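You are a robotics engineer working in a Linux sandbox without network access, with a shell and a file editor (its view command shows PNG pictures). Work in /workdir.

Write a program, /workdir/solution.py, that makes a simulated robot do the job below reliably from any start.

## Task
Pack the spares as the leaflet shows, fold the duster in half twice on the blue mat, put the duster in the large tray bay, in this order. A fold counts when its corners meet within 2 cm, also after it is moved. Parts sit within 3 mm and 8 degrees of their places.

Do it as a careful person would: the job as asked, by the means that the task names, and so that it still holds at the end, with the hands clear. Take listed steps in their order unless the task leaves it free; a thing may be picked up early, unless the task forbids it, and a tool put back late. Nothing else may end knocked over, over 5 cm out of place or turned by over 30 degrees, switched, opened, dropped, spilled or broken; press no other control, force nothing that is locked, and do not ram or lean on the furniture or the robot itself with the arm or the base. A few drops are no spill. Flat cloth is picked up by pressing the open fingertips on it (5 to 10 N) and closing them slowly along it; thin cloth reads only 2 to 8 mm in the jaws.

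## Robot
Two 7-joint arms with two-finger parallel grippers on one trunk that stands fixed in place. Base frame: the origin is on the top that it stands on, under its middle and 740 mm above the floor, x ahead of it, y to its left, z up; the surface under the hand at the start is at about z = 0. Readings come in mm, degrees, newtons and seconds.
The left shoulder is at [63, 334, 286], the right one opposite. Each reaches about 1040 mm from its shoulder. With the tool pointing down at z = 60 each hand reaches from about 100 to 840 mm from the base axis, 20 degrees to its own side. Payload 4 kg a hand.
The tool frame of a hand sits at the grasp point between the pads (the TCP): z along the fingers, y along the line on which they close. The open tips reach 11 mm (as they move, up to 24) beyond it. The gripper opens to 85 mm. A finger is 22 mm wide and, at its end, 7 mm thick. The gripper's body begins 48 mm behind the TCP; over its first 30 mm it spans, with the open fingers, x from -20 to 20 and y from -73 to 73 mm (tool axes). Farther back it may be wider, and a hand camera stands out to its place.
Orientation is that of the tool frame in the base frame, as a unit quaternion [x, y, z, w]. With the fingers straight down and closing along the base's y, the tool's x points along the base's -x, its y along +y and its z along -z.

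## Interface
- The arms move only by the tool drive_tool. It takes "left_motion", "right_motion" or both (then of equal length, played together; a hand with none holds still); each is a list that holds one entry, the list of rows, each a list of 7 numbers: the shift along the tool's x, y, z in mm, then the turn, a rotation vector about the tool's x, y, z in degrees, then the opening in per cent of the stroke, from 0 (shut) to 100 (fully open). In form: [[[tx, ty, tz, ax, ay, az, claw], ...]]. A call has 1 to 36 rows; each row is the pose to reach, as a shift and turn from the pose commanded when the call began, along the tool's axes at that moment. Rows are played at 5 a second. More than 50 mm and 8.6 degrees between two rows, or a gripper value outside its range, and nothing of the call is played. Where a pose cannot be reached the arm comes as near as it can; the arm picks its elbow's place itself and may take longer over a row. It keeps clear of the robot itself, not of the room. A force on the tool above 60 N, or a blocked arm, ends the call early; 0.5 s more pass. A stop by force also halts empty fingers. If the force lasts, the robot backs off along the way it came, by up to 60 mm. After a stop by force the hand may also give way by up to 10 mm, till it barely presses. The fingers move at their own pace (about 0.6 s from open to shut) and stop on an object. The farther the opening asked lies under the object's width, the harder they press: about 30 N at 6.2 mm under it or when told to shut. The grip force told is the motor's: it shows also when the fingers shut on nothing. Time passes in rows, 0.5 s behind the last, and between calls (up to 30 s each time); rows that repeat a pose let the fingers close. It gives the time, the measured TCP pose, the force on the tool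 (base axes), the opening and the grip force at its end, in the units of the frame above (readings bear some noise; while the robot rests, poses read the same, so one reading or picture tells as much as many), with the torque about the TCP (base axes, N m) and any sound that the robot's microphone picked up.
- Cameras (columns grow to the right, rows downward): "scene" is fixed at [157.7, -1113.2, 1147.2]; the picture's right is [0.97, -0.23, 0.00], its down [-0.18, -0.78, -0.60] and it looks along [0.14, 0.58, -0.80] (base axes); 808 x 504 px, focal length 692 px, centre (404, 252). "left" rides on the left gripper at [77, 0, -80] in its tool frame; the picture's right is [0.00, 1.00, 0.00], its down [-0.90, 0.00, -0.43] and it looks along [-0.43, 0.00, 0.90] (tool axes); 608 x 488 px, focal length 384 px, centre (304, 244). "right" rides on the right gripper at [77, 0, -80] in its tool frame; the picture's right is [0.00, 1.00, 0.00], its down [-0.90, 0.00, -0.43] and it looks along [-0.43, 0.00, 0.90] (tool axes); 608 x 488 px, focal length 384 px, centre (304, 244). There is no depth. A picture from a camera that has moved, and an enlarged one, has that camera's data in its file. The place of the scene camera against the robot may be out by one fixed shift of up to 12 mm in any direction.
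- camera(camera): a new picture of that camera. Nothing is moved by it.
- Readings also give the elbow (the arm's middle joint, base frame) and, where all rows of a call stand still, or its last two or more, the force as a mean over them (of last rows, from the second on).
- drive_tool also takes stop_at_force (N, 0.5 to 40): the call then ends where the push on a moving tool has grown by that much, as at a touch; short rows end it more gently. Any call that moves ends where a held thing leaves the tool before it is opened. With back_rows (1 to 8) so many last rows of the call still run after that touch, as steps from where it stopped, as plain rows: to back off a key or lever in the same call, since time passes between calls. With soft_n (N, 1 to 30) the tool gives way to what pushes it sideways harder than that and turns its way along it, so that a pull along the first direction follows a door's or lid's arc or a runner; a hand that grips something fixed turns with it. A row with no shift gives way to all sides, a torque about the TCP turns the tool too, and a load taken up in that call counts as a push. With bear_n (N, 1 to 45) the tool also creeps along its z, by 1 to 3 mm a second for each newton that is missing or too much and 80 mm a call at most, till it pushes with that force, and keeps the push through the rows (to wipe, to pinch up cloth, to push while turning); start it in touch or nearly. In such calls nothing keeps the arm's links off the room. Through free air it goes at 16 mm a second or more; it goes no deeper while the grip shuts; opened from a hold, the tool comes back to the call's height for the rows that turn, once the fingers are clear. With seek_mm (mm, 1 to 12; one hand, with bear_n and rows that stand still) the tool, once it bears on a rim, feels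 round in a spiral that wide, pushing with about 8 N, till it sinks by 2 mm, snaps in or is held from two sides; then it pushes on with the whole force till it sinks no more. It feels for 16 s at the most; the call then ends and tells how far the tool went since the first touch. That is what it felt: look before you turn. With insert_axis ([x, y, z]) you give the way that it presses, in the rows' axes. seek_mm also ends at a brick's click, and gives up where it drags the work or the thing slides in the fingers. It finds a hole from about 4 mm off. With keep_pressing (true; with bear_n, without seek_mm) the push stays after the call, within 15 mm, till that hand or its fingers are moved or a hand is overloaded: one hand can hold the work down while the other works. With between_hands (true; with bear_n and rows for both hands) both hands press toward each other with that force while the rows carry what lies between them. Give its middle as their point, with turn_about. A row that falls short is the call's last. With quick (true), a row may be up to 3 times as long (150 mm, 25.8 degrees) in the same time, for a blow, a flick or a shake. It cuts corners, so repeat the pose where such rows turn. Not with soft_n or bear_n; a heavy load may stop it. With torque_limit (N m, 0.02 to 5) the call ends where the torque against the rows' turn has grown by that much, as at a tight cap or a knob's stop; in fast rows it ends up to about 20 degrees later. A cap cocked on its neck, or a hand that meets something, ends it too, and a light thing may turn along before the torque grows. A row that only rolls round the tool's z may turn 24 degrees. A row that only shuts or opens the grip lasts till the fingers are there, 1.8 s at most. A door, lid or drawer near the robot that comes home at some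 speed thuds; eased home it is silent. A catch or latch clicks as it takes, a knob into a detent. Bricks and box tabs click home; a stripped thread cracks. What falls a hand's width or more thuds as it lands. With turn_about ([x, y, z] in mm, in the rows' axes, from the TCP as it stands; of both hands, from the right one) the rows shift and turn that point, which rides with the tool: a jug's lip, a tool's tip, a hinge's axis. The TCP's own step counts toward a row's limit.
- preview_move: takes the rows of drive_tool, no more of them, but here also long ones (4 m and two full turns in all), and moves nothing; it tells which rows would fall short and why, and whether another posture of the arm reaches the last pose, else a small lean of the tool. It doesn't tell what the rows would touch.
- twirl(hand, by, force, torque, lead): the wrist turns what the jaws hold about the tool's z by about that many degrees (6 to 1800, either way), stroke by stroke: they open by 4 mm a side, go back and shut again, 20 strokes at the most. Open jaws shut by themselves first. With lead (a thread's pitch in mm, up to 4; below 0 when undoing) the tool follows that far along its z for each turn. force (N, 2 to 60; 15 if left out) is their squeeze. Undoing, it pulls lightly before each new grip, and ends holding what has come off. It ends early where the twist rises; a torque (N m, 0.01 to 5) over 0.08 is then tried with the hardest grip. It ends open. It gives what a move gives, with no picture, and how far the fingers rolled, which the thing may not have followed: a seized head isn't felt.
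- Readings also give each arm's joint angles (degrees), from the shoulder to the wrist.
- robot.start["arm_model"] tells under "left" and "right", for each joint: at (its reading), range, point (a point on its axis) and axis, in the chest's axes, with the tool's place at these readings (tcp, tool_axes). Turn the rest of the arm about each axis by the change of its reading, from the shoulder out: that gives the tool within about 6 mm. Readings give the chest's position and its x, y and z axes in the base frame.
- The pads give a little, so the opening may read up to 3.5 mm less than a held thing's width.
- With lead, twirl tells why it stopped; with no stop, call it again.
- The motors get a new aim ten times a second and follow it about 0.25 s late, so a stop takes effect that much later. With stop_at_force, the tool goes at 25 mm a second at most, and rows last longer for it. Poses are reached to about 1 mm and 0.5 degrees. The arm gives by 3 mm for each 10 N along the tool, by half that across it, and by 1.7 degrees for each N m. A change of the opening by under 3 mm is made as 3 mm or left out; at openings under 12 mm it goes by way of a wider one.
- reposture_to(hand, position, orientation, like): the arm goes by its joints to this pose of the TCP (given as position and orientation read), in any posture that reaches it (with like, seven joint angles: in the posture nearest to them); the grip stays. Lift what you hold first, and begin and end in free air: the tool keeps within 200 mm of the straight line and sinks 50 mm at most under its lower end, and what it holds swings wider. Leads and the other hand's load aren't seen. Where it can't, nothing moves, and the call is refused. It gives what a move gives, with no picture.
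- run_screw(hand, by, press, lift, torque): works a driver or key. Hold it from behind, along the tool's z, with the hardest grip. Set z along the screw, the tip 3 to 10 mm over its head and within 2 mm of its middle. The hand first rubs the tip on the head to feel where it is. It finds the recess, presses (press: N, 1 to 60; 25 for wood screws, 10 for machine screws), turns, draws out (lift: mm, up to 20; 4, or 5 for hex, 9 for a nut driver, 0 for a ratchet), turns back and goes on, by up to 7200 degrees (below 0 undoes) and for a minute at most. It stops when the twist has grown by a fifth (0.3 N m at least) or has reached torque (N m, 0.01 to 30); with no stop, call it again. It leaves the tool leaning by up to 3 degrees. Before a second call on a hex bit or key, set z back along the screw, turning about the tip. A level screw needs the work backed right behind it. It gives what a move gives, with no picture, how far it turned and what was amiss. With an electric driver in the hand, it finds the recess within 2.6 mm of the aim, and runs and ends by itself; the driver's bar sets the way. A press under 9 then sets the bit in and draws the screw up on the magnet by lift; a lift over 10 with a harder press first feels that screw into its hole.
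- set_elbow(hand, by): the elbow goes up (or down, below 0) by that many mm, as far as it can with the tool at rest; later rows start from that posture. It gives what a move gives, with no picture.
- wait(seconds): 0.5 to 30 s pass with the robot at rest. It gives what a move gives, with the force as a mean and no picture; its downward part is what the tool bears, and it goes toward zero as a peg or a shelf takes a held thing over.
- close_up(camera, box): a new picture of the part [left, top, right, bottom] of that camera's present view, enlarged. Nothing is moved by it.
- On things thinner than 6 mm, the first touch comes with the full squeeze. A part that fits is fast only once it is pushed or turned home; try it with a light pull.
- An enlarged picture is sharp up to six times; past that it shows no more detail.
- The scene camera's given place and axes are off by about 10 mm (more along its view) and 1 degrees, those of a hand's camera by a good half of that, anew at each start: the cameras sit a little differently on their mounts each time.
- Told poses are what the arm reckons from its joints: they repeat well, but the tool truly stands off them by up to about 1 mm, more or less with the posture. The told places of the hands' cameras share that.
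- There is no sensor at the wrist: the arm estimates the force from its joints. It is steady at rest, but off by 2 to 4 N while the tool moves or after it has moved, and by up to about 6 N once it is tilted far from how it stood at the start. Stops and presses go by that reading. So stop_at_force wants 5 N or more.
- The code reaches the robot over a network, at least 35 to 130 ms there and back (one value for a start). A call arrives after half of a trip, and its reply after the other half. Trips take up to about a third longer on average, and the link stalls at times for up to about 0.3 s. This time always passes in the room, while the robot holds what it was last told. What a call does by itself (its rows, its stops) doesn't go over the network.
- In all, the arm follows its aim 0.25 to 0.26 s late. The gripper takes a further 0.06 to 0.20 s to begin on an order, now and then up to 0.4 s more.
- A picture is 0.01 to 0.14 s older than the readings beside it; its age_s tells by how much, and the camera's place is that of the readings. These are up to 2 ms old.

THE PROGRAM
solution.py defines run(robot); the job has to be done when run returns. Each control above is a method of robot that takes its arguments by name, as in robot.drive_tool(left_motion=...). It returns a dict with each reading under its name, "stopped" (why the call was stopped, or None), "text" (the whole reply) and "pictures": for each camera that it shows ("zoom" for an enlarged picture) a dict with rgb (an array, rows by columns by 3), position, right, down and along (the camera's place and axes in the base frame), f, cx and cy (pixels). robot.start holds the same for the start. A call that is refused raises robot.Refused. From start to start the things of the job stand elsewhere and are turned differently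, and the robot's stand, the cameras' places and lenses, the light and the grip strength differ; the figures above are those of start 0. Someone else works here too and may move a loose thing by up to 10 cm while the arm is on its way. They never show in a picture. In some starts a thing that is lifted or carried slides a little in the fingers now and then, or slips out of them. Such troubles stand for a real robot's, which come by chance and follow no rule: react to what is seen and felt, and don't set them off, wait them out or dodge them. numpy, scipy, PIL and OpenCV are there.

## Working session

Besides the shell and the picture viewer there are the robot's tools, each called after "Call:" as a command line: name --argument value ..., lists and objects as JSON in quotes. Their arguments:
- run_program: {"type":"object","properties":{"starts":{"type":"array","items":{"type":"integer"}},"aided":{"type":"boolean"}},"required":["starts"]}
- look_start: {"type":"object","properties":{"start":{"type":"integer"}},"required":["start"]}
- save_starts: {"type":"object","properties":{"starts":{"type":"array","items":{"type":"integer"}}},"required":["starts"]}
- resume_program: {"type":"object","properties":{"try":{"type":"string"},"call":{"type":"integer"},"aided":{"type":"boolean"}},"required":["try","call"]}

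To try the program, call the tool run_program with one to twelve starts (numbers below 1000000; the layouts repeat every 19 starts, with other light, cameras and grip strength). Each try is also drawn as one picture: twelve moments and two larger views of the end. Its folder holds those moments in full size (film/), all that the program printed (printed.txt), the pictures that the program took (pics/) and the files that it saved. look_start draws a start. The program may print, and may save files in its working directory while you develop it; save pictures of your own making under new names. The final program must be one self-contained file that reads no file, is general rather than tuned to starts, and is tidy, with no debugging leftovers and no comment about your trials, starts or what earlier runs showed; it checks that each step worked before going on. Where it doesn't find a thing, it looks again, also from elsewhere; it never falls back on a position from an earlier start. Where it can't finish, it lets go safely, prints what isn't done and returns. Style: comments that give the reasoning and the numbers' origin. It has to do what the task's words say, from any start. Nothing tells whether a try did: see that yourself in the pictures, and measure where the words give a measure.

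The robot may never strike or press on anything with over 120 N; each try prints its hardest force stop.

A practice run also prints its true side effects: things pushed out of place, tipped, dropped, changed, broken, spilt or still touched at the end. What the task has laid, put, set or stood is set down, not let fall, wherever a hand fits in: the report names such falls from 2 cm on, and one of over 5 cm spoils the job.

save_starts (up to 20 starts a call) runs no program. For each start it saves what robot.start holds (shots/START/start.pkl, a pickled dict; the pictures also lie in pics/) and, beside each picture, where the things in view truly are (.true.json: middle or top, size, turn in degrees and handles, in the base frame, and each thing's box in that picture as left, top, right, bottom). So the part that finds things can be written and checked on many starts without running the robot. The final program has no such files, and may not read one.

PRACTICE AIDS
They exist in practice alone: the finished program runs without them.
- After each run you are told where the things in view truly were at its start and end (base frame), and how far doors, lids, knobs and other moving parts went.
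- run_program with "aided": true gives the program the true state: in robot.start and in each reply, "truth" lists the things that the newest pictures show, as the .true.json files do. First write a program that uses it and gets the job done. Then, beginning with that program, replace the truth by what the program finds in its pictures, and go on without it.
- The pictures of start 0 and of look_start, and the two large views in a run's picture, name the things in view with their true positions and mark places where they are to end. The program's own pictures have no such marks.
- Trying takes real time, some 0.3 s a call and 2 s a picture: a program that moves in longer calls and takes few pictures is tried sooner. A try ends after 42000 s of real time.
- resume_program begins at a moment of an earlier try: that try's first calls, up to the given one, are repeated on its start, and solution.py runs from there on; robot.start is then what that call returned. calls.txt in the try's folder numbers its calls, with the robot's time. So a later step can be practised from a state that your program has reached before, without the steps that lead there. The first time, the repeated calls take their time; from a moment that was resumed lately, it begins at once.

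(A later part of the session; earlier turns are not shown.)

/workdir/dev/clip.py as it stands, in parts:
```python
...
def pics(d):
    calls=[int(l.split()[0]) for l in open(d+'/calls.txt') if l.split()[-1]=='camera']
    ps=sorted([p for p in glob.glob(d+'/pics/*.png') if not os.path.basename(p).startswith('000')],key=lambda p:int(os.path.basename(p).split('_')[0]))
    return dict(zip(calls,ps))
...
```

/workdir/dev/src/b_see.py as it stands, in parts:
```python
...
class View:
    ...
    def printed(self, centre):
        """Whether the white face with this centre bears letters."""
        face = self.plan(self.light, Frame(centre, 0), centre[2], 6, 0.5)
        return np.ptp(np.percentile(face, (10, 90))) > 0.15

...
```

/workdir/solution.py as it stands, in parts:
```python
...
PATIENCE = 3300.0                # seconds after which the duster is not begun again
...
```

Call:
run_program --starts '[131,132,133,134,135,136,137,138,139,140,141,142]'

```text
start 131: the program ran to its end; ended at 3724 s after 1637 calls; force stops 0; side effects: none; picture: runs/203_start131/film.png
truly, at the start (base frame, mm): spares tray middle [389.0, -438.0, 12.0], turned -45.0 degrees; red wire nozzle middle [565.0, -654.0, 23.0], turned -68.0 degrees; yellow wire nozzle middle [430.0, -607.0, 23.0], turned -25.0 degrees; green wire nozzle middle [585.0, -617.0, 23.0], turned -65.0 degrees; spare sensor middle [617.0, -457.0, 23.0], turned -24.0 degrees; oil dropper middle [612.0, -564.0, 37.0], turned -26.0 degrees; grease pot middle [404.0, -663.0, 16.0], turned -78.0 degrees; test wire spool middle [542.0, -519.0, 17.0], turned -28.0 degrees; fuse pack middle [501.0, -570.0, 16.0], turned -75.0 degrees; duster middle [184.0, -192.0, 23.0], its own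 corners [[86.0, -217.0, 16.0], [173.0, -241.0, 5.0], [193.0, -240.0, 18.0], [220.0, -118.0, 4.0]], 24% lying open; blue mat top [159.0, -201.0, 3.0], turned -45.0 degrees; large tray bay top [344.0, -483.0, 4.0], turned -45.0 degrees; leaflet middle [577.0, -175.0, 133.0], turned -51.0 degrees
truly, at the end (base frame, mm): spares tray middle [389.0, -437.0, 12.0], turned -45.0 degrees; red wire nozzle middle [378.0, -333.0, 27.0], turned -68.0 degrees; yellow wire nozzle middle [417.0, -371.0, 27.0], turned -25.0 degrees; green wire nozzle middle [455.0, -409.0, 27.0], turned -35.0 degrees; spare sensor middle [494.0, -448.0, 27.0], turned -25.0 degrees; oil dropper middle [423.0, -288.0, 41.0], turned -26.0 degrees; grease pot middle [462.0, -326.0, 20.0], turned -44.0 degrees; test wire spool middle [500.0, -365.0, 21.0], turned -30.0 degrees; fuse pack middle [539.0, -403.0, 20.0], turned -45.0 degrees; duster middle [181.0, -86.0, 11.0], its own corners [[183.0, -19.0, 4.0], [196.0, -13.0, 26.0], [164.0, 14.0, 8.0], [169.0, 4.0, 12.0]], 27% lying open; blue mat top [159.0, -201.0, 3.0], turned -45.0 degrees; large tray bay top [345.0, -482.0, 4.0], turned -45.0 degrees; leaflet middle [571.0, -133.0, 133.0], turned -50.0 degrees
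Not good enough: the stack is 3.9 mm thick at its corner and 4.3 mm farther in.
The attempt at the duster has failed at 646 s.
Not good enough: the duster does not come to lie flat.
The attempt at the duster has failed at 1502 s.
Not good enough: the stack is 3.8 mm thick at its corner and 4.2 mm farther in.
The attempt at the duster has failed at 1740 s.
Not good enough: the second fold's corners are 34 mm off.
The attempt at the duster has failed at 2654 s.
Not good enough: the second fold's corners are 44 mm off.
Not good enough: a side of the folded duster is 46 mm off its length.
The attempt at the duster has failed at 3719 s.
Not done: the duster is not folded and put away (it does not lie in the bay with its corners together).

start 132: the program ran to its end; ended at 3552 s after 1602 calls; force stops 0; side effects: none; picture: runs/203_start132/film.png
truly, at the start (base frame, mm): spares tray middle [354.0, -403.0, 12.0], turned -45.0 degrees; red wire nozzle middle [574.0, -561.0, 23.0], turned -42.0 degrees; yellow wire nozzle middle [394.0, -611.0, 23.0], turned -33.0 degrees; green wire nozzle middle [541.0, -606.0, 23.0], turned -32.0 degrees; spare sensor middle [604.0, -425.0, 23.0], turned -52.0 degrees; oil dropper middle [635.0, -475.0, 37.0], turned -31.0 degrees; grease pot middle [485.0, -641.0, 16.0], turned -74.0 degrees; test wire spool middle [503.0, -471.0, 17.0], turned -49.0 degrees; fuse pack middle [452.0, -533.0, 16.0], turned -23.0 degrees; duster middle [148.0, -157.0, 23.0], its own corners [[51.0, -182.0, 16.0], [137.0, -205.0, 5.0], [158.0, -205.0, 18.0], [185.0, -83.0, 4.0]], 24% lying open; blue mat top [124.0, -166.0, 3.0], turned -45.0 degrees; large tray bay top [309.0, -448.0, 4.0], turned -45.0 degrees;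 leaflet middle [594.0, -119.0, 133.0], turned -36.0 degrees
truly, at the end (base frame, mm): spares tray middle [355.0, -404.0, 12.0], turned -46.0 degrees; red wire nozzle middle [347.0, -300.0, 27.0], turned -41.0 degrees; yellow wire nozzle middle [384.0, -340.0, 27.0], turned -32.0 degrees; green wire nozzle middle [421.0, -378.0, 27.0], turned -32.0 degrees; spare sensor middle [458.0, -417.0, 27.0], turned -53.0 degrees; oil dropper middle [393.0, -257.0, 41.0], turned -32.0 degrees; grease pot middle [430.0, -296.0, 20.0], turned -46.0 degrees; test wire spool middle [468.0, -334.0, 21.0], turned -52.0 degrees; fuse pack middle [505.0, -373.0, 20.0], turned -45.0 degrees; duster middle [325.0, -471.0, 12.0], its own corners [[340.0, -394.0, 12.0], [345.0, -381.0, 11.0], [315.0, -376.0, 9.0], [317.0, -397.0, 15.0]], 25% lying open; blue mat top [124.0, -166.0, 3.0], turned -45.0 degrees; large tray bay top [309.0, -448.0, 4.0], turned -46.0 degrees
Not good enough: the second fold's corners are 30 mm off.
The attempt at the duster has failed at 609 s.
Not good enough: the stack is 3.5 mm thick at its corner and 4.2 mm farther in.
The attempt at the duster has failed at 958 s.
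Not good enough: in the bay the corners are 10 mm apart, and the top one stands 16 mm high.
The attempt at the duster has failed at 1569 s.
Not good enough: the duster does not come to lie flat.
The attempt at the duster has failed at 2193 s.
Not good enough: the duster does not come to lie flat.
The attempt at the duster has failed at 2949 s.
Not good enough: the first fold is askew.
Not good enough: the second fold's corners are 17 mm off.
Not good enough: in the bay the corners are 32 mm apart, and the top one stands 18 mm high.
The attempt at the duster has failed at 3544 s.
Not done: the duster is not folded and put away (it does not lie in the bay with its corners together).

start 133: the program ran to its end; ended at 2807 s after 1309 calls; force stops 0; side effects: none; picture: runs/203_start133/film.png
truly, at the start (base frame, mm): spares tray middle [389.0, -438.0, 12.0], turned -45.0 degrees; red wire nozzle middle [609.0, -462.0, 23.0], turned -26.0 degrees; yellow wire nozzle middle [434.0, -600.0, 23.0], turned -18.0 degrees; green wire nozzle middle [576.0, -572.0, 23.0], turned -57.0 degrees; spare sensor middle [660.0, -409.0, 23.0], turned -68.0 degrees; oil dropper middle [600.0, -630.0, 37.0], turned -82.0 degrees; grease pot middle [522.0, -691.0, 16.0], turned -14.0 degrees; test wire spool middle [541.0, -516.0, 17.0], turned -57.0 degrees; fuse pack middle [498.0, -552.0, 16.0], turned -34.0 degrees; duster middle [184.0, -192.0, 23.0], its own corners [[86.0, -217.0, 16.0], [173.0, -241.0, 5.0], [193.0, -240.0, 18.0], [220.0, -118.0, 4.0]], 24% lying open; blue mat top [159.0, -201.0, 3.0], turned -45.0 degrees; large tray bay top [344.0, -483.0, 4.0], turned -45.0 degrees; leaflet middle [567.0, -94.0, 133.0], turned -63.0 degrees
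truly, at the end (base frame, mm): spares tray middle [389.0, -438.0, 12.0], turned -45.0 degrees; red wire nozzle middle [378.0, -333.0, 27.0], turned -27.0 degrees; yellow wire nozzle middle [416.0, -371.0, 27.0], turned -18.0 degrees; green wire nozzle middle [455.0, -410.0, 27.0], turned -57.0 degrees; spare sensor middle [494.0, -449.0, 27.0], turned -68.0 degrees; oil dropper middle [423.0, -288.0, 41.0], turned -81.0 degrees; grease pot middle [462.0, -326.0, 20.0], turned 134.0 degrees; test wire spool middle [501.0, -365.0, 21.0], turned -7.0 degrees; fuse pack middle [538.0, -402.0, 20.0], turned -45.0 degrees; duster middle [364.0, -499.0, 10.0], its own corners [[366.0, -413.0, 18.0], [361.0, -409.0, 9.0], [370.0, -408.0, 11.0], [365.0, -427.0, 10.0]], 24% lying open; blue mat top [159.0, -201.0, 3.0], turned -45.0 degrees; large tray bay top [345.0, -482.0, 4.0], turned -45.0 degrees
Not good enough: the stack is 4.0 mm thick at its corner and 4.4 mm farther in.
The attempt at the duster has failed at 752 s.
Not good enough: the first fold is askew.
The attempt at the duster has failed at 1109 s.
Not good enough: the second fold's corners are 51 mm off.
The attempt at the duster has failed at 1726 s.
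Done: the spares are packed, and the folded duster lies in the bay.

start 134: the program ran to its end; ended at 3692 s after 1717 calls; force stops 0; side effects: none; picture: runs/203_start134/film.png
truly, at the start (base frame, mm): spares tray middle [354.0, -403.0, 12.0], turned -45.0 degrees; red wire nozzle middle [577.0, -396.0, 23.0], turned -83.0 degrees; yellow wire nozzle middle [415.0, -602.0, 23.0], turned -61.0 degrees; green wire nozzle middle [588.0, -547.0, 23.0], turned -43.0 degrees; spare sensor middle [564.0, -450.0, 23.0], turned -37.0 degrees; oil dropper middle [628.0, -462.0, 37.0], turned -27.0 degrees; grease pot middle [480.0, -595.0, 16.0], turned -67.0 degrees; test wire spool middle [499.0, -496.0, 17.0], turned -12.0 degrees; fuse pack middle [359.0, -629.0, 16.0], turned -25.0 degrees; duster middle [148.0, -157.0, 23.0], its own corners [[51.0, -182.0, 16.0], [137.0, -205.0, 5.0], [158.0, -205.0, 18.0], [185.0, -83.0, 4.0]], 24% lying open; blue mat top [124.0, -166.0, 3.0], turned -45.0 degrees; large tray bay top [309.0, -448.0, 4.0], turned -45.0 degrees; leaflet middle [586.0, -112.0, 133.0], turned -34.0 degrees
truly, at the end (base frame, mm): spares tray middle [353.0, -403.0, 12.0], turned -45.0 degrees; red wire nozzle middle [342.0, -299.0, 27.0], turned -83.0 degrees; yellow wire nozzle middle [380.0, -337.0, 27.0], turned -60.0 degrees; green wire nozzle middle [418.0, -376.0, 27.0], turned -43.0 degrees; spare sensor middle [457.0, -414.0, 27.0], turned -36.0 degrees; oil dropper middle [388.0, -253.0, 41.0], turned -27.0 degrees; grease pot middle [426.0, -291.0, 20.0], turned -44.0 degrees; test wire spool middle [464.0, -330.0, 21.0], turned 10.0 degrees; fuse pack middle [503.0, -369.0, 20.0], turned -45.0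 degrees; duster middle [223.0, -105.0, 9.0], its own corners [[77.0, -147.0, 17.0], [272.0, -221.0, 4.0], [272.0, -150.0, 19.0], [166.0, 51.0, 32.0]], 70% lying open; blue mat top [124.0, -166.0, 3.0], turned -45.0 degrees; large tray bay top [309.0, -448.0, 4.0], turned -45.0 degrees
Not good enough: the stack is 4.1 mm thick at its corner and 4.2 mm farther in.
The attempt at the duster has failed at 947 s.
Not good enough: the stack is 3.9 mm thick at its corner and 4.5 mm farther in.
The attempt at the duster has failed at 1336 s.
Not good enough: the stack is 4.1 mm thick at its corner and 4.3 mm farther in.
The attempt at the duster has failed at 1980 s.
Not good enough: the second fold's corners are 14 mm off.
The attempt at the duster has failed at 2368 s.
Not good enough: the second fold's corners are 20 mm off.
The attempt at the duster has failed at 2671 s.
Not good enough: the duster does not come to lie flat.
The attempt at the duster has failed at 3682 s.
Not done: the duster is not folded and put away (it does not lie in the bay with its corners together).

start 135: the program ran to its end; ended at 358 s after 276 calls; force stops 0; side effects: none; picture: runs/203_start135/film.png
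truly, at the start (base frame, mm): spares tray middle [389.0, -438.0, 12.0], turned -45.0 degrees; red wire nozzle middle [576.0, -645.0, 23.0], turned -29.0 degrees; yellow wire nozzle middle [417.0, -675.0, 23.0], turned -8.0 degrees; green wire nozzle middle [534.0, -682.0, 23.0], turned -29.0 degrees; spare sensor middle [574.0, -487.0, 23.0], turned -34.0 degrees; oil dropper middle [662.0, -529.0, 37.0], turned -29.0 degrees; grease pot middle [477.0, -666.0, 16.0], turned -54.0 degrees; test wire spool middle [530.0, -533.0, 17.0], turned -51.0 degrees; fuse pack middle [506.0, -614.0, 16.0], turned -10.0 degrees; duster middle [184.0, -192.0, 23.0], its own corners [[86.0, -217.0, 16.0], [173.0, -241.0, 5.0], [193.0, -240.0, 18.0], [220.0, -118.0, 4.0]], 24% lying open; blue mat top [159.0, -201.0, 3.0], turned -45.0 degrees; large tray bay top [344.0, -483.0, 4.0], turned -45.0 degrees; leaflet middle [563.0, -163.0, 133.0], turned -52.0 degrees
truly, at the end (base frame, mm): spares tray middle [384.0, -439.0, 12.0], turned -45.0 degrees; red wire nozzle middle [576.0, -645.0, 23.0], turned -29.0 degrees; yellow wire nozzle middle [351.0, -514.0, 13.0], turned -36.0 degrees; green wire nozzle middle [449.0, -412.0, 27.0], turned -30.0 degrees; spare sensor middle [488.0, -450.0, 27.0], turned -34.0 degrees; oil dropper middle [418.0, -289.0, 41.0], turned -30.0 degrees; grease pot middle [456.0, -327.0, 20.0], turned -45.0 degrees; test wire spool middle [494.0, -365.0, 21.0], turned -51.0 degrees; fuse pack middle [532.0, -404.0, 20.0], turned 136.0 degrees; duster middle [184.0, -192.0, 23.0], its own corners [[86.0, -217.0, 16.0], [173.0, -241.0, 5.0], [193.0, -240.0, 18.0], [220.0, -118.0, 4.0]], 24% lying open; blue mat top [159.0, -201.0, 3.0], turned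 -45.0 degrees; large tray bay top [339.0, -484.0, 4.0], turned -45.0 degrees; leaflet middle [563.0, -163.0, 133.0], turned -52.0 degrees
Not done: the spares are not packed, and the duster is not folded or put away (the yellow nozzle was not found).

start 136: the program ran to its end; ended at 496 s after 368 calls; force stops 0; side effects: none; picture: runs/203_start136/film.png
truly, at the start (base frame, mm): spares tray middle [389.0, -438.0, 12.0], turned -45.0 degrees; red wire nozzle middle [581.0, -627.0, 23.0], turned -62.0 degrees; yellow wire nozzle middle [387.0, -651.0, 23.0], turned -61.0 degrees; green wire nozzle middle [572.0, -583.0, 23.0], turned -32.0 degrees; spare sensor middle [640.0, -463.0, 23.0], turned -20.0 degrees; oil dropper middle [648.0, -558.0, 37.0], turned -32.0 degrees; grease pot middle [454.0, -704.0, 16.0], turned -15.0 degrees; test wire spool middle [543.0, -535.0, 17.0], turned -78.0 degrees; fuse pack middle [472.0, -638.0, 16.0], turned -56.0 degrees; duster middle [184.0, -192.0, 23.0], its own corners [[86.0, -217.0, 16.0], [173.0, -241.0, 5.0], [193.0, -240.0, 18.0], [220.0, -118.0, 4.0]], 24% lying open; blue mat top [159.0, -201.0, 3.0], turned -45.0 degrees; large tray bay top [344.0, -483.0, 4.0], turned -45.0 degrees; leaflet middle [614.0, -139.0, 133.0], turned -54.0 degrees
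truly, at the end (base frame, mm): spares tray middle [383.0, -440.0, 12.0], turned -45.0 degrees; red wire nozzle middle [581.0, -627.0, 23.0], turned -62.0 degrees; yellow wire nozzle middle [387.0, -651.0, 23.0], turned -61.0 degrees; green wire nozzle middle [572.0, -583.0, 23.0], turned -32.0 degrees; spare sensor middle [640.0, -463.0, 23.0], turned -20.0 degrees; oil dropper middle [417.0, -290.0, 41.0], turned -34.0 degrees; grease pot middle [455.0, -329.0, 20.0], turned 135.0 degrees; test wire spool middle [493.0, -367.0, 21.0], turned -78.0 degrees; fuse pack middle [302.0, -521.0, 20.0], turned -135.0 degrees; duster middle [184.0, -192.0, 23.0], its own corners [[86.0, -217.0, 16.0], [173.0, -241.0, 5.0], [193.0, -240.0, 18.0], [220.0, -118.0, 4.0]], 24% lying open; blue mat top [159.0, -201.0, 3.0], turned -45.0 degrees; large tray bay top [338.0, -484.0, 4.0], turned -45.0 degrees; leaflet middle [614.0, -139.0, 133.0], turned -54.0 degrees
Not done: the spares are not packed, and the duster is not folded or put away (the fuse pack was not found).

start 137: the program ran to its end; ended at 3839 s after 1776 calls; force stops 0; side effects: none; picture: runs/203_start137/film.png
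truly, at the start (base frame, mm): spares tray middle [354.0, -403.0, 12.0], turned -45.0 degrees; red wire nozzle middle [575.0, -557.0, 23.0], turned -39.0 degrees; yellow wire nozzle middle [421.0, -592.0, 23.0], turned -28.0 degrees; green wire nozzle middle [384.0, -618.0, 23.0], turned -31.0 degrees; spare sensor middle [600.0, -439.0, 23.0], turned -41.0 degrees; oil dropper middle [596.0, -509.0, 37.0], turned -61.0 degrees; grease pot middle [436.0, -653.0, 16.0], turned -18.0 degrees; test wire spool middle [504.0, -490.0, 17.0], turned -46.0 degrees; fuse pack middle [447.0, -523.0, 16.0], turned -40.0 degrees; duster middle [148.0, -157.0, 23.0], its own corners [[51.0, -182.0, 16.0], [137.0, -205.0, 5.0], [158.0, -205.0, 18.0], [185.0, -83.0, 4.0]], 24% lying open; blue mat top [124.0, -166.0, 3.0], turned -45.0 degrees; large tray bay top [309.0, -448.0, 4.0], turned -45.0 degrees; leaflet middle [580.0, -166.0, 133.0], turned -54.0 degrees
truly, at the end (base frame, mm): spares tray middle [353.0, -403.0, 12.0], turned -45.0 degrees; red wire nozzle middle [342.0, -298.0, 27.0], turned -38.0 degrees; yellow wire nozzle middle [381.0, -337.0, 27.0], turned -28.0 degrees; green wire nozzle middle [419.0, -374.0, 27.0], turned -21.0 degrees; spare sensor middle [456.0, -413.0, 27.0], turned -41.0 degrees; oil dropper middle [387.0, -253.0, 41.0], turned -60.0 degrees; grease pot middle [426.0, -291.0, 20.0], turned -44.0 degrees; test wire spool middle [463.0, -329.0, 21.0], turned -46.0 degrees; fuse pack middle [503.0, -368.0, 20.0], turned -44.0 degrees; duster middle [329.0, -463.0, 10.0], its own corners [[323.0, -369.0, 5.0], [329.0, -390.0, 13.0], [327.0, -373.0, 21.0], [322.0, -376.0, 12.0]], 26% lying open; blue mat top [124.0, -166.0, 3.0], turned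 -45.0 degrees; large tray bay top [309.0, -447.0, 4.0], turned -45.0 degrees; leaflet middle [580.0, -166.0, 133.0], turned -54.0 degrees
Not good enough: the second fold's corners are 40 mm off.
The attempt at the duster has failed at 950 s.
Not good enough: the stack is 3.4 mm thick at its corner and 3.9 mm farther in.
The attempt at the duster has failed at 1492 s.
Not good enough: in the bay the corners are 15 mm apart, and the top one stands 17 mm high.
The attempt at the duster has failed at 2110 s.
Not good enough: the second fold's corners are 19 mm off.
The attempt at the duster has failed at 2607 s.
Not good enough: the stack is 4.0 mm thick at its corner and 4.3 mm farther in.
The attempt at the duster has failed at 3183 s.
Not good enough: in the bay the corners are 17 mm apart, and the top one stands 21 mm high.
The attempt at the duster has failed at 3832 s.
Not done: the duster is not folded and put away (it does not lie in the bay with its corners together).

start 138: the program ran to its end; ended at 3859 s after 1779 calls; force stops 0; side effects: none; picture: runs/203_start138/film.png
truly, at the start (base frame, mm): spares tray middle [389.0, -438.0, 12.0], turned -45.0 degrees; red wire nozzle middle [598.0, -586.0, 23.0], turned -48.0 degrees; yellow wire nozzle middle [369.0, -655.0, 23.0], turned -57.0 degrees; green wire nozzle middle [518.0, -644.0, 23.0], turned -29.0 degrees; spare sensor middle [606.0, -453.0, 23.0], turned -54.0 degrees; oil dropper middle [685.0, -488.0, 37.0], turned -16.0 degrees; grease pot middle [466.0, -682.0, 16.0], turned -34.0 degrees; test wire spool middle [532.0, -559.0, 17.0], turned -41.0 degrees; fuse pack middle [566.0, -499.0, 16.0], turned -11.0 degrees; duster middle [184.0, -192.0, 23.0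], its own corners [[86.0, -217.0, 16.0], [173.0, -241.0, 5.0], [193.0, -240.0, 18.0], [220.0, -118.0, 4.0]], 24% lying open; blue mat top [159.0, -201.0, 3.0], turned -45.0 degrees; large tray bay top [344.0, -483.0, 4.0], turned -45.0 degrees; leaflet middle [588.0, -138.0, 133.0], turned -33.0 degrees
truly, at the end (base frame, mm): spares tray middle [389.0, -445.0, 12.0], turned -47.0 degrees; red wire nozzle middle [381.0, -341.0, 27.0], turned -49.0 degrees; yellow wire nozzle middle [419.0, -380.0, 27.0], turned -58.0 degrees; green wire nozzle middle [455.0, -419.0, 27.0], turned -29.0 degrees; spare sensor middle [492.0, -458.0, 27.0], turned -54.0 degrees; oil dropper middle [428.0, -296.0, 41.0], turned -18.0 degrees; grease pot middle [465.0, -336.0, 20.0], turned -50.0 degrees; test wire spool middle [502.0, -376.0, 21.0], turned -40.0 degrees; fuse pack middle [539.0, -414.0, 20.0], turned 134.0 degrees; duster middle [348.0, -493.0, 9.0], its own corners [[357.0, -404.0, 23.0], [362.0, -443.0, 22.0], [375.0, -416.0, 9.0], [338.0, -386.0, 14.0]], 29% lying open; blue mat top [159.0, -201.0, 3.0], turned -45.0 degrees; large tray bay top [343.0, -488.0, 4.0], turned -47.0 degrees; leaflet middle [595.0, -132.0, 133.0], turned -35.0 degrees
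Not good enough: the stack is 4.0 mm thick at its corner and 4.2 mm farther in.
The attempt at the duster has failed at 740 s.
Not good enough: the duster does not come to lie flat.
The attempt at the duster has failed at 1763 s.
Not good enough: the second fold's corners are 39 mm off.
The attempt at the duster has failed at 2320 s.
Not good enough: the second fold's corners are 23 mm off.
The attempt at the duster has failed at 3065 s.
Not good enough: the first fold is askew.
Not good enough: the second fold's corners are 44 mm off.
Not good enough: a side of the folded duster is 44 mm off its length.
The attempt at the duster has failed at 3858 s.
Not done: the duster is not folded and put away (it does not lie in the bay with its corners together).

start 139: the program ran to its end; ended at 485 s after 364 calls; force stops 0; side effects: none; picture: runs/203_start139/film.png
truly, at the start (base frame, mm): spares tray middle [389.0, -438.0, 12.0], turned -45.0 degrees; red wire nozzle middle [615.0, -475.0, 23.0], turned -31.0 degrees; yellow wire nozzle middle [413.0, -666.0, 23.0], turned -77.0 degrees; green wire nozzle middle [561.0, -465.0, 23.0], turned -75.0 degrees; spare sensor middle [615.0, -416.0, 23.0], turned -34.0 degrees; oil dropper middle [577.0, -654.0, 37.0], turned -20.0 degrees; grease pot middle [475.0, -702.0, 16.0], turned -46.0 degrees; test wire spool middle [552.0, -526.0, 17.0], turned -35.0 degrees; fuse pack middle [452.0, -638.0, 16.0], turned -69.0 degrees; duster middle [184.0, -192.0, 23.0], its own corners [[86.0, -217.0, 16.0], [173.0, -241.0, 5.0], [193.0, -240.0, 18.0], [220.0, -118.0, 4.0]], 24% lying open; blue mat top [159.0, -202.0, 3.0], turned -45.0 degrees; large tray bay top [344.0, -483.0, 4.0], turned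 -45.0 degrees; leaflet middle [606.0, -135.0, 133.0], turned -55.0 degrees
truly, at the end (base frame, mm): spares tray middle [397.0, -444.0, 12.0], turned -48.0 degrees; red wire nozzle middle [615.0, -475.0, 23.0], turned -31.0 degrees; yellow wire nozzle middle [386.0, -455.0, 27.0], turned -170.0 degrees; green wire nozzle middle [465.0, -421.0, 27.0], turned -77.0 degrees; spare sensor middle [500.0, -461.0, 27.0], turned -34.0 degrees; oil dropper middle [440.0, -296.0, 41.0], turned -17.0 degrees; grease pot middle [476.0, -337.0, 20.0], turned -48.0 degrees; test wire spool middle [512.0, -377.0, 21.0], turned -38.0 degrees; fuse pack middle [549.0, -418.0, 20.0], turned -48.0 degrees; duster middle [184.0, -192.0, 23.0], its own corners [[86.0, -217.0, 16.0], [173.0, -241.0, 5.0], [193.0, -240.0, 18.0], [220.0, -118.0, 4.0]], 24% lying open; blue mat top [159.0, -202.0, 3.0], turned -45.0 degrees; large tray bay top [351.0, -487.0, 4.0], turned -48.0 degrees
Not done: the spares are not packed, and the duster is not folded or put away (the yellow nozzle was not found).

start 140: the program ran to its end; ended at 566 s after 414 calls; force stops 0; side effects: none; picture: runs/203_start140/film.png
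truly, at the start (base frame, mm): spares tray middle [354.0, -403.0, 12.0], turned -45.0 degrees; red wire nozzle middle [575.0, -561.0, 23.0], turned -18.0 degrees; yellow wire nozzle middle [359.0, -650.0, 23.0], turned -48.0 degrees; green wire nozzle middle [539.0, -516.0, 23.0], turned -22.0 degrees; spare sensor middle [571.0, -323.0, 23.0], turned -23.0 degrees; oil dropper middle [484.0, -583.0, 37.0], turned -52.0 degrees; grease pot middle [453.0, -638.0, 16.0], turned -64.0 degrees; test wire spool middle [504.0, -468.0, 17.0], turned -46.0 degrees; fuse pack middle [433.0, -551.0, 16.0], turned -58.0 degrees; duster middle [148.0, -157.0, 23.0], its own corners [[51.0, -182.0, 16.0], [137.0, -205.0, 5.0], [158.0, -205.0, 18.0], [185.0, -83.0, 4.0]], 24% lying open; blue mat top [124.0, -166.0, 3.0], turned -45.0 degrees; large tray bay top [309.0, -448.0, 4.0], turned -45.0 degrees; leaflet middle [614.0, -134.0, 133.0], turned -49.0 degrees
truly, at the end (base frame, mm): spares tray middle [353.0, -402.0, 12.0], turned -45.0 degrees; red wire nozzle middle [575.0, -561.0, 23.0], turned -18.0 degrees; yellow wire nozzle middle [359.0, -650.0, 23.0], turned -48.0 degrees; green wire nozzle middle [539.0, -516.0, 23.0], turned -22.0 degrees; spare sensor middle [571.0, -323.0, 23.0], turned -23.0 degrees; oil dropper middle [387.0, -252.0, 41.0], turned -53.0 degrees; grease pot middle [426.0, -290.0, 20.0], turned -45.0 degrees; test wire spool middle [464.0, -329.0, 21.0], turned -46.0 degrees; fuse pack middle [401.0, -592.0, 11.0], turned -55.0 degrees; duster middle [148.0, -157.0, 23.0], its own corners [[51.0, -182.0, 16.0], [137.0, -205.0, 5.0], [158.0, -205.0, 18.0], [185.0, -83.0, 4.0]], 24% lying open; blue mat top [124.0, -166.0, 3.0], turned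 -45.0 degrees; large tray bay top [309.0, -447.0, 4.0], turned -45.0 degrees
Not done: the spares are not packed, and the duster is not folded or put away (the fuse pack could not be packed).

start 141: the program ran to its end; ended at 3556 s after 1639 calls; force stops 0; side effects: none; picture: runs/203_start141/film.png
truly, at the start (base frame, mm): spares tray middle [389.0, -438.0, 12.0], turned -45.0 degrees; red wire nozzle middle [523.0, -565.0, 23.0], turned -50.0 degrees; yellow wire nozzle middle [429.0, -642.0, 23.0], turned -41.0 degrees; green wire nozzle middle [533.0, -613.0, 23.0], turned -33.0 degrees; spare sensor middle [596.0, -472.0, 23.0], turned -55.0 degrees; oil dropper middle [643.0, -579.0, 37.0], turned -14.0 degrees; grease pot middle [456.0, -700.0, 16.0], turned -74.0 degrees; test wire spool middle [551.0, -527.0, 17.0], turned -66.0 degrees; fuse pack middle [458.0, -602.0, 16.0], turned -45.0 degrees; duster middle [184.0, -192.0, 23.0], its own corners [[86.0, -217.0, 16.0], [173.0, -241.0, 5.0], [193.0, -240.0, 18.0], [220.0, -118.0, 4.0]], 24% lying open; blue mat top [159.0, -201.0, 3.0], turned -45.0 degrees; large tray bay top [344.0, -483.0, 4.0], turned -45.0 degrees; leaflet middle [577.0, -136.0, 133.0], turned -48.0 degrees
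truly, at the end (base frame, mm): spares tray middle [389.0, -438.0, 12.0], turned -45.0 degrees; red wire nozzle middle [378.0, -333.0, 27.0], turned -51.0 degrees; yellow wire nozzle middle [417.0, -371.0, 27.0], turned -40.0 degrees; green wire nozzle middle [455.0, -409.0, 27.0], turned -33.0 degrees; spare sensor middle [494.0, -448.0, 27.0], turned -55.0 degrees; oil dropper middle [424.0, -288.0, 41.0], turned -14.0 degrees; grease pot middle [461.0, -326.0, 20.0], turned -44.0 degrees; test wire spool middle [500.0, -364.0, 21.0], turned -36.0 degrees; fuse pack middle [539.0, -402.0, 20.0], turned -45.0 degrees; duster middle [360.0, -489.0, 11.0], its own corners [[364.0, -397.0, 21.0], [372.0, -407.0, 5.0], [365.0, -401.0, 6.0], [358.0, -391.0, 11.0]], 26% lying open; blue mat top [159.0, -201.0, 3.0], turned -45.0 degrees; large tray bay top [345.0, -482.0, 4.0], turned -45.0 degrees; leaflet middle [577.0, -136.0, 133.0], turned -48.0 degrees
Not good enough: in the bay the corners are 17 mm apart, and the top one stands 14 mm high.
The attempt at the duster has failed at 639 s.
Not good enough: the stack is 3.5 mm thick at its corner and 4.3 mm farther in.
The attempt at the duster has failed at 1367 s.
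Not good enough: in the bay the corners are 17 mm apart, and the top one stands 12 mm high.
The attempt at the duster has failed at 2058 s.
Not good enough: the stack is 4.0 mm thick at its corner and 4.4 mm farther in.
The attempt at the duster has failed at 2437 s.
Not good enough: the second fold's corners are 36 mm off.
The attempt at the duster has failed at 2899 s.
Not good enough: the stack is 3.4 mm thick at its corner and 4.1 mm farther in.
The attempt at the duster has failed at 3553 s.
Not done: the duster is not folded and put away (it does not lie in the bay with its corners together).

start 142: the program ran to its end; ended at 3581 s after 1576 calls; force stops 0; side effects: none; picture: runs/203_start142/film.png
truly, at the start (base frame, mm): spares tray middle [354.0, -403.0, 12.0], turned -45.0 degrees; red wire nozzle middle [556.0, -579.0, 23.0], turned -59.0 degrees; yellow wire nozzle middle [342.0, -650.0, 23.0], turned -50.0 degrees; green wire nozzle middle [552.0, -517.0, 23.0], turned -19.0 degrees; spare sensor middle [527.0, -463.0, 23.0], turned -31.0 degrees; oil dropper middle [606.0, -474.0, 37.0], turned -43.0 degrees; grease pot middle [410.0, -589.0, 16.0], turned -84.0 degrees; test wire spool middle [490.0, -496.0, 17.0], turned -53.0 degrees; fuse pack middle [462.0, -541.0, 16.0], turned -55.0 degrees; duster middle [148.0, -157.0, 23.0], its own corners [[51.0, -182.0, 16.0], [137.0, -205.0, 5.0], [158.0, -205.0, 18.0], [185.0, -83.0, 4.0]], 24% lying open; blue mat top [124.0, -166.0, 3.0], turned -45.0 degrees; large tray bay top [309.0, -448.0, 4.0], turned -45.0 degrees; leaflet middle [575.0, -81.0, 133.0], turned -63.0 degrees
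truly, at the end (base frame, mm): spares tray middle [355.0, -403.0, 12.0], turned -46.0 degrees; red wire nozzle middle [346.0, -299.0, 27.0], turned -59.0 degrees; yellow wire nozzle middle [383.0, -337.0, 27.0], turned -53.0 degrees; green wire nozzle middle [421.0, -376.0, 27.0], turned -15.0 degrees; spare sensor middle [458.0, -416.0, 27.0], turned -31.0 degrees; oil dropper middle [391.0, -255.0, 41.0], turned -42.0 degrees; grease pot middle [429.0, -293.0, 20.0], turned -46.0 degrees; test wire spool middle [466.0, -332.0, 21.0], turned -2.0 degrees; fuse pack middle [504.0, -371.0, 20.0], turned -46.0 degrees; duster middle [159.0, -64.0, 11.0], its own corners [[113.0, 22.0, 4.0], [170.0, -3.0, 5.0], [158.0, 21.0, 23.0], [172.0, 22.0, 10.0]], 27% lying open; blue mat top [124.0, -166.0, 3.0], turned -45.0 degrees; large tray bay top [309.0, -447.0, 4.0], turned -46.0 degrees
Not good enough: the second fold's corners are 34 mm off.
The attempt at the duster has failed at 598 s.
Not good enough: the duster does not come to lie flat.
The attempt at the duster has failed at 1586 s.
Not good enough: the first fold is askew.
The attempt at the duster has failed at 2004 s.
Not good enough: the second fold's corners are 24 mm off.
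The attempt at the duster has failed at 2237 s.
Not good enough: the stack is 3.9 mm thick at its corner and 4.2 mm farther in.
The attempt at the duster has failed at 2731 s.
Not good enough: the first fold is askew.
Not good enough: the second fold's corners are 49 mm off.
Not good enough: a side of the folded duster is 43 mm off its length.
The attempt at the duster has failed at 3576 s.
Not done: the duster is not folded and put away (it does not lie in the bay with its corners together).
```

```bash
cd /workdir
cp solution.py dev/sol_203.py; python3 - <<'E'
import re,glob,sys
sys.path.insert(0,'/workdir/dev')
from clip import pics
for d in sorted(glob.glob('/workdir/runs/203_*')):
    P=open(d+'/printed.txt').read().split('\n'); C=[l.split() for l in open(d+'/calls.txt')]; m=pics(d)
    for a,b in zip(P,P[1:]):
        if 'thick' in a and 'failed' in b:
            t=float(re.search(r'at (\d+) s',b).group(1)); cs=[int(c[0]) for c in C if c[-1]=='camera' and float(c[1])<=t+.4 and float(c[1])<t-5]
            print(d[-3:],t,re.findall(r'\d\.\d',a),[m[c].split('/')[-1] for c in cs[-3:]])
E
for s in 135 136 139 140; do ls runs/203_start$s/pics/*.png | wc -l; done; sed -n 130,314p dev/src/b_see.py
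```

```text
131 646.0 ['3.9', '4.3'] ['389_left.png', '412_left.png', '418_left.png']
131 1740.0 ['3.8', '4.2'] ['865_left.png', '867_left.png', '888_left.png']
132 958.0 ['3.5', '4.2'] ['580_right.png', '582_right.png', '584_right.png']
133 752.0 ['4.0', '4.4'] ['423_left.png', '453_left.png', '459_left.png']
134 947.0 ['4.1', '4.2'] ['549_left.png', '578_left.png', '584_left.png']
134 1336.0 ['3.9', '4.5'] ['735_left.png', '737_left.png', '760_left.png']
134 1980.0 ['4.1', '4.3'] ['1009_left.png', '1011_left.png', '1033_left.png']
137 1492.0 ['3.4', '3.9'] ['802_right.png', '804_right.png', '806_right.png']
137 3183.0 ['4.0', '4.3'] ['1555_right.png', '1557_right.png', '1559_right.png']
138 740.0 ['4.0', '4.2'] ['482_right.png', '484_right.png', '486_right.png']
141 1367.0 ['3.5', '4.3'] ['746_right.png', '749_right.png', '751_right.png']
141 2437.0 ['4.0', '4.4'] ['1204_left.png', '1226_left.png', '1232_left.png']
141 3553.0 ['3.4', '4.1'] ['1707_right.png', '1709_right.png', '1711_right.png']
142 2731.0 ['3.9', '4.2'] ['1292_right.png', '1294_right.png', '1296_right.png']
89
150
121
136
            vertex = [0.5 * (a - c) / min(a - 2 * b + c, -1e-6) for a, b, c in (smooth[i, j - 1:j + 2], smooth[i - 1:i + 2, j])]
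            centre = self.hit(px + np.array([j, i]) - slide + np.clip(vertex, -1, 1), z)
            quality, reach = float(score[i, j]), 2.0
        return centre, quality

    def holder(self, spare, tray, reach):
        """Centre and quality of the empty holder of a part."""
        inner = np.array(spare.size) + 2 * spare.play
        # Of the white frame only the top is lighter than the floor.
        band = (RING_TOP, RING_TOP) if spare.boxy else (TRAY_FLOOR, RING_TOP)

        def shape(paint, c):
            low, high = (paint(self.outline(c, inner, [z], tray.yaw)) for z in band)
            return paint(self.outline(c, inner + 2 * RING_WALL, band, tray.yaw)) - (low & high), 0 * low

        # On the grey floor half of a ring's own tint is enough to tell it.
        tint = {"amber": -0.45 - self.bg, "yellow": -0.55 - self.bg, "red": self.rg - 0.5}
        likeness = soft(tint[spare.holder], 0.5) if spare.holder in tint else self.colour(spare.holder)
        return self.match(likeness, shape, tray(*spare.seat), np.mean(band), reach)

    def part(self, spare, near, reach, seated=False):
        """Foot, turn (None if it shows none) and quality of a part standing at the height of `near`."""
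        floor = near[2]
        band = floor + np.array((spare.height,) * 2 if spare.boxy else spare.band)
        likeness = self.colour("white" if spare.boxy else spare.colour)
        # Cap, tip or label cover a part of the colour: (width, heights) of what to leave out.
        cover = {"amber": (18, (47, 62)), "blue": (27, (32,)), "black": (1, (34,)), "plain": (12, (32,))}
        width, heights = cover.get(spare.colour, (9, (31, 38)))

        def fit(centre, yaw, reach):
            def shape(paint, c):
                inside = paint(self.outline(c, spare.size, band, yaw))
                free = paint(self.outline(c, (width, width), np.array(heights) + floor))
                if seated and spare.holder != "brown":   # the holder has the part's colour, so leave it out too
                    outer = np.array(spare.size) + 2 * (spare.play + RING_WALL + 1)
                    free |= paint(self.outline(c, outer, (floor, RING_TOP), yaw)) & (1 - inside)
                return inside, free
            return self.match(likeness, shape, centre, band.mean(), reach)

        if spare.boxy:
            # Its sides are white too, but lie in half shade: keep what is nearly as light as the top.
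            plan = self.plan(np.where(likeness > 0.5, self.light, 0).astype(np.float32), Frame(near, 0), band[1], 20, 1)
            top = np.percentile(plan[plan > 0], 85) if (plan > 0).any() else 0.0
            likeness = likeness * soft(self.light - top + 0.09, 0.08)
            yaw = self.grain(likeness, near, band[1], 24 + min(reach, 6))
            centre, _ = fit(near, yaw, reach)
            yaw = self.grain(likeness, centre, band[1], 24)
            centre, quality = fit(centre, yaw, 2)
        else:
            centre, quality = fit(near, 0.0, reach)
            yaw = self.grain(soft(0.3 - self.bg, 0.4), centre, band[1], 16) if spare.colour == "blue" else None
        return at_height(centre, floor), yaw, quality

    def printed(self, centre):
        """Whether the white face with this centre bears letters."""
        face = self.plan(self.light, Frame(centre, 0), centre[2], 6, 0.5)
        return np.ptp(np.percentile(face, (10, 90))) > 0.15

    def grain(self, likeness, centre, z, radius):
        """Direction of the long side of the oblong patch (a label, a box's top) round `centre`."""
        patch = self.plan(likeness, Frame(centre, 0), z, radius, 0.25)
        g = np.linspace(-radius, radius, len(patch))
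        mask = np.uint8((patch > 0.5) & (np.hypot(g[:, None], g[None, :]) < radius))
        mask = cv2.morphologyEx(mask, cv2.MORPH_CLOSE, np.ones((7, 7), np.uint8))
        blobs = cv2.findContours(mask, cv2.RETR_EXTERNAL, cv2.CHAIN_APPROX_SIMPLE)[0]
        if not blobs:
            return 0.0
        m = cv2.moments(cv2.convexHull(max(blobs, key=cv2.contourArea)))
        return np.degrees(0.5 * np.arctan2(2 * m["mu11"], m["mu02"] - m["mu20"]))

    def spots(self, colour):
        """Pixels of each patch of a colour that isn't far too large or small for a part."""
        labels, _ = ndimage.label(ndimage.binary_opening(self.colour(colour) > 0.5, np.ones((4, 4))))
        for k, box in enumerate(ndimage.find_objects(labels), 1):
            pixels = np.argwhere(labels[box] == k)[:, ::-1] + (box[1].start, box[0].start)
            centre = self.hit(pixels.mean(axis=0), 20)
            area = len(pixels) * ((centre - self.place) @ self.axes[:, 2] / self.f) ** 2
            if 50 < area < 5000 and np.linalg.norm(centre - self.place) < 900:
                yield pixels

    def tray(self):
        """The tray's frame, from the pattern of its bright rings; None if they don't show."""
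        middle, half, step = self.hit(self.middle, RING_TOP), 400, 2.0
        frame, maps = Frame(middle, 0), []
        g = np.hypot(*np.mgrid[-16:17, -16:17]) * step
        for spare in RINGED:
            r = spare.size[0] / 2 + spare.play + RING_WALL / 2
            on, off = np.float32(abs(g - r) < 3), np.float32(abs(g - r - 9) < 2)
            plan = self.plan(self.colour(spare.holder), frame, 12, half, step)
            maps.append(cv2.dilate(cv2.filter2D(plan, -1, on / on.sum() - off / off.sum()), np.ones((3, 3))))
        best = (0.0, None)
        for yaw in range(-180, 180, 2):
            offsets = [Frame((0, 0), yaw)(s.seat[0], s.seat[1] - 97)[:2] / step for s in RINGED]
            score = sum(np.roll(m, -np.round(o).astype(int), (0, 1)) for m, o in zip(maps, offsets))
            if score.max() > best[0]:
                rows = frame(*(np.array(np.unravel_index(score.argmax(), score.shape)) * step - half))
                best = (score.max(), Frame(rows - 97 * heading(yaw + 90), yaw))
        return best[1] if best[0] > 1.0 else None   # at least two or three rings agree

    def mat(self):
        """The mat's frame, to within a quarter turn, from where blue ends in a square; None if it doesn't show."""
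        frame, half, step = Frame(self.hit(self.middle, MAT_TOP), 0), 500, 5.0
        blue = self.plan(self.colour("mat"), frame, MAT_TOP, half, step)
        best = (0.0, None)
        for yaw in range(0, 90, 2):
            beyond = abs(Frame((0, 0), yaw).local(np.dstack(np.mgrid[-62:63, -62:63] * step))).max(axis=2) - MAT_HALF
            on, off = (np.float32(abs(beyond - side) < 12) for side in (-12, 12))
            score = cv2.filter2D(blue, -1, on / on.sum() - off / off.sum(), borderType=cv2.BORDER_CONSTANT)
            if score.max() > best[0]:
                best = (score.max(), Frame(frame(*(np.array(np.unravel_index(score.argmax(), score.shape)) * step - half)), yaw))
        return best[1] if best[0] > 0.35 else None   # more than one side agrees

    def mat_edge(self, side, reach):
        """Pixels of the mat's edge that the frame `side` points at, wherever wood adjoins it."""
        along, out = np.meshgrid(np.arange(-180, 181, 15), np.arange(-reach, reach + 0.1, 0.5), indexing="ij")
        px = self.project(side(MAT_HALF + out, along, MAT_TOP)).astype(np.float32)
        blue, wood, red = (cv2.remap(image, px[..., 0], px[..., 1], cv2.INTER_LINEAR)
                           for image in (self.colour("mat"), self.colour("wood"), self.rgb[..., 0].copy()))
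        clear = (blue[:, :3].mean(axis=1) > 0.8) & (wood[:, -3:].mean(axis=1) > 0.4)
        rise = np.maximum(np.gradient(red, axis=1), 0) ** 3 + 1e-9
        return self.project(side(MAT_HALF + (rise * out).sum(axis=1) / rise.sum(axis=1), along[:, 0], MAT_TOP))[clear]


def fit_mount(views, misses, frame, mount):
    """Bundle adjustment: the camera's error on its mount and a thing's frame that together explain
    where it showed. `misses(frame)` gives what is left unexplained, in pixels."""
    def residuals(x):
        for view in views:
            view.set_mount(x[:6])
        # Weak priors: a mount is out by about 6 mm (more along the view) and 0.6 degrees; marks are read to 0.3 px.
        return np.concatenate(misses(Frame(x[6:8], x[8])) + [0.3 * x[:6] / (6, 6, 15, 0.6, 0.6, 0.6)])

    x = least_squares(residuals, np.r_[mount, frame.centre[:2], frame.yaw], method="lm").x
    x = least_squares(residuals, x, loss="soft_l1", f_scale=0.4).x
    return x[:6], Frame(x[6:8], x[8]), float(np.median(np.abs(residuals(x)[:-6])))


def fit_pose(spare, views, known, colour, seeds, floor, rounds=9, crowd=1500):
    """Foot, rotation and quality (0 to 1) of a part that may lie any way: a crowd of guesses, each
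    with its stretch of that `colour` at one of `seeds`, is bred toward the pose whose surface best covers
    its colours in all views. `known(view)` masks what else may have those colours."""
    rng = np.random.default_rng(0)
    proofs = []
    for view in views:
        proof = np.array([2 * view.colour(band[0]) - 1 for band in spare.bands])
        proofs.append(np.pad(np.where(known(view) & (proof > 0), 0.2 * proof, proof), ((0, 0), (1, 1), (1, 1))))
    pivot = spare.skin[spare.colours == colour, 2].mean() * UP
    telling = (spare.colours == spare.colour) | (spare.colours == "copper")

    def rate(places, turns):
        matrices = turns.as_matrix().transpose(0, 2, 1)
        points, normals = places[:, None] + (spare.skin - pivot) @ matrices, spare.normals @ matrices
        agreed = matched = shown = 0.0
        for view, proof in zip(views, proofs):
            ray = view.place - places
            facing = np.maximum(normals @ (ray / np.linalg.norm(ray, axis=1, keepdims=True))[..., None], 0)[..., 0]
            px = np.clip(np.round(view.project(points)).astype(int) + 1, 0, np.array(proof.shape[:0:-1]) - 1)
            votes = facing * proof[spare.paint, px[..., 1], px[..., 0]]
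            agreed += votes.sum(axis=1) / len(views)
            matched += np.maximum(votes, 0) @ telling
            shown += facing @ telling
        # It can't reach into the floor under it, and of two poses that look alike it is in the lower, resting one.
        sunk = np.maximum(floor - points[..., 2].min(axis=1), 0)
        upward = abs(matrices[:, :, 2])
        resting = upward.max(axis=1) if spare.boxy else np.maximum(upward[:, 2], np.hypot(upward[:, 0], upward[:, 1]))
        merit = agreed - 2 * sunk - 0.15 * points[..., 2].mean(axis=1) + 5 * resting ** 60
        return merit, matched / (shown + 1)

    places = seeds[rng.integers(len(seeds), size=crowd)]
    # Two thirds of the guesses begin standing or lying flat, the rest anyhow.
    tilts = np.c_[rng.uniform(0, 360, crowd), 90 * rng.integers(3, size=crowd), 90 * rng.integers(2, size=crowd)]
    tilts[::3, 1:] = rng.uniform(0, 180, tilts[::3, 1:].shape)
    turns = Rotation.from_euler("ZYZ", tilts, degrees=True)
    for k in range(rounds):
        merit, quality = rate(places, turns)
        # Fewer and fewer parents, so that a pose and its reverse both get their chance.
        best = np.argsort(-merit)[:max(4, crowd // 8 >> k)]
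        result = places[best[0]] - turns[best[0]].apply(pivot), turns[best[0]], float(quality[best[0]])
        parents = best[np.arange(crowd) % len(best)]
        spread = 0.75 ** k * rng.normal(size=(2, crowd, 3)) * rng.random((2, crowd, 1))
        spread[1, rng.random(crowd) < 0.5, :2] = 0   # half of the children only swivel
        spread[:, :len(best)] = 0
        places = places[parents] + 7 * spread[0]
        turns = Rotation.from_rotvec(35 * spread[1], degrees=True) * turns[parents]
    return result
```

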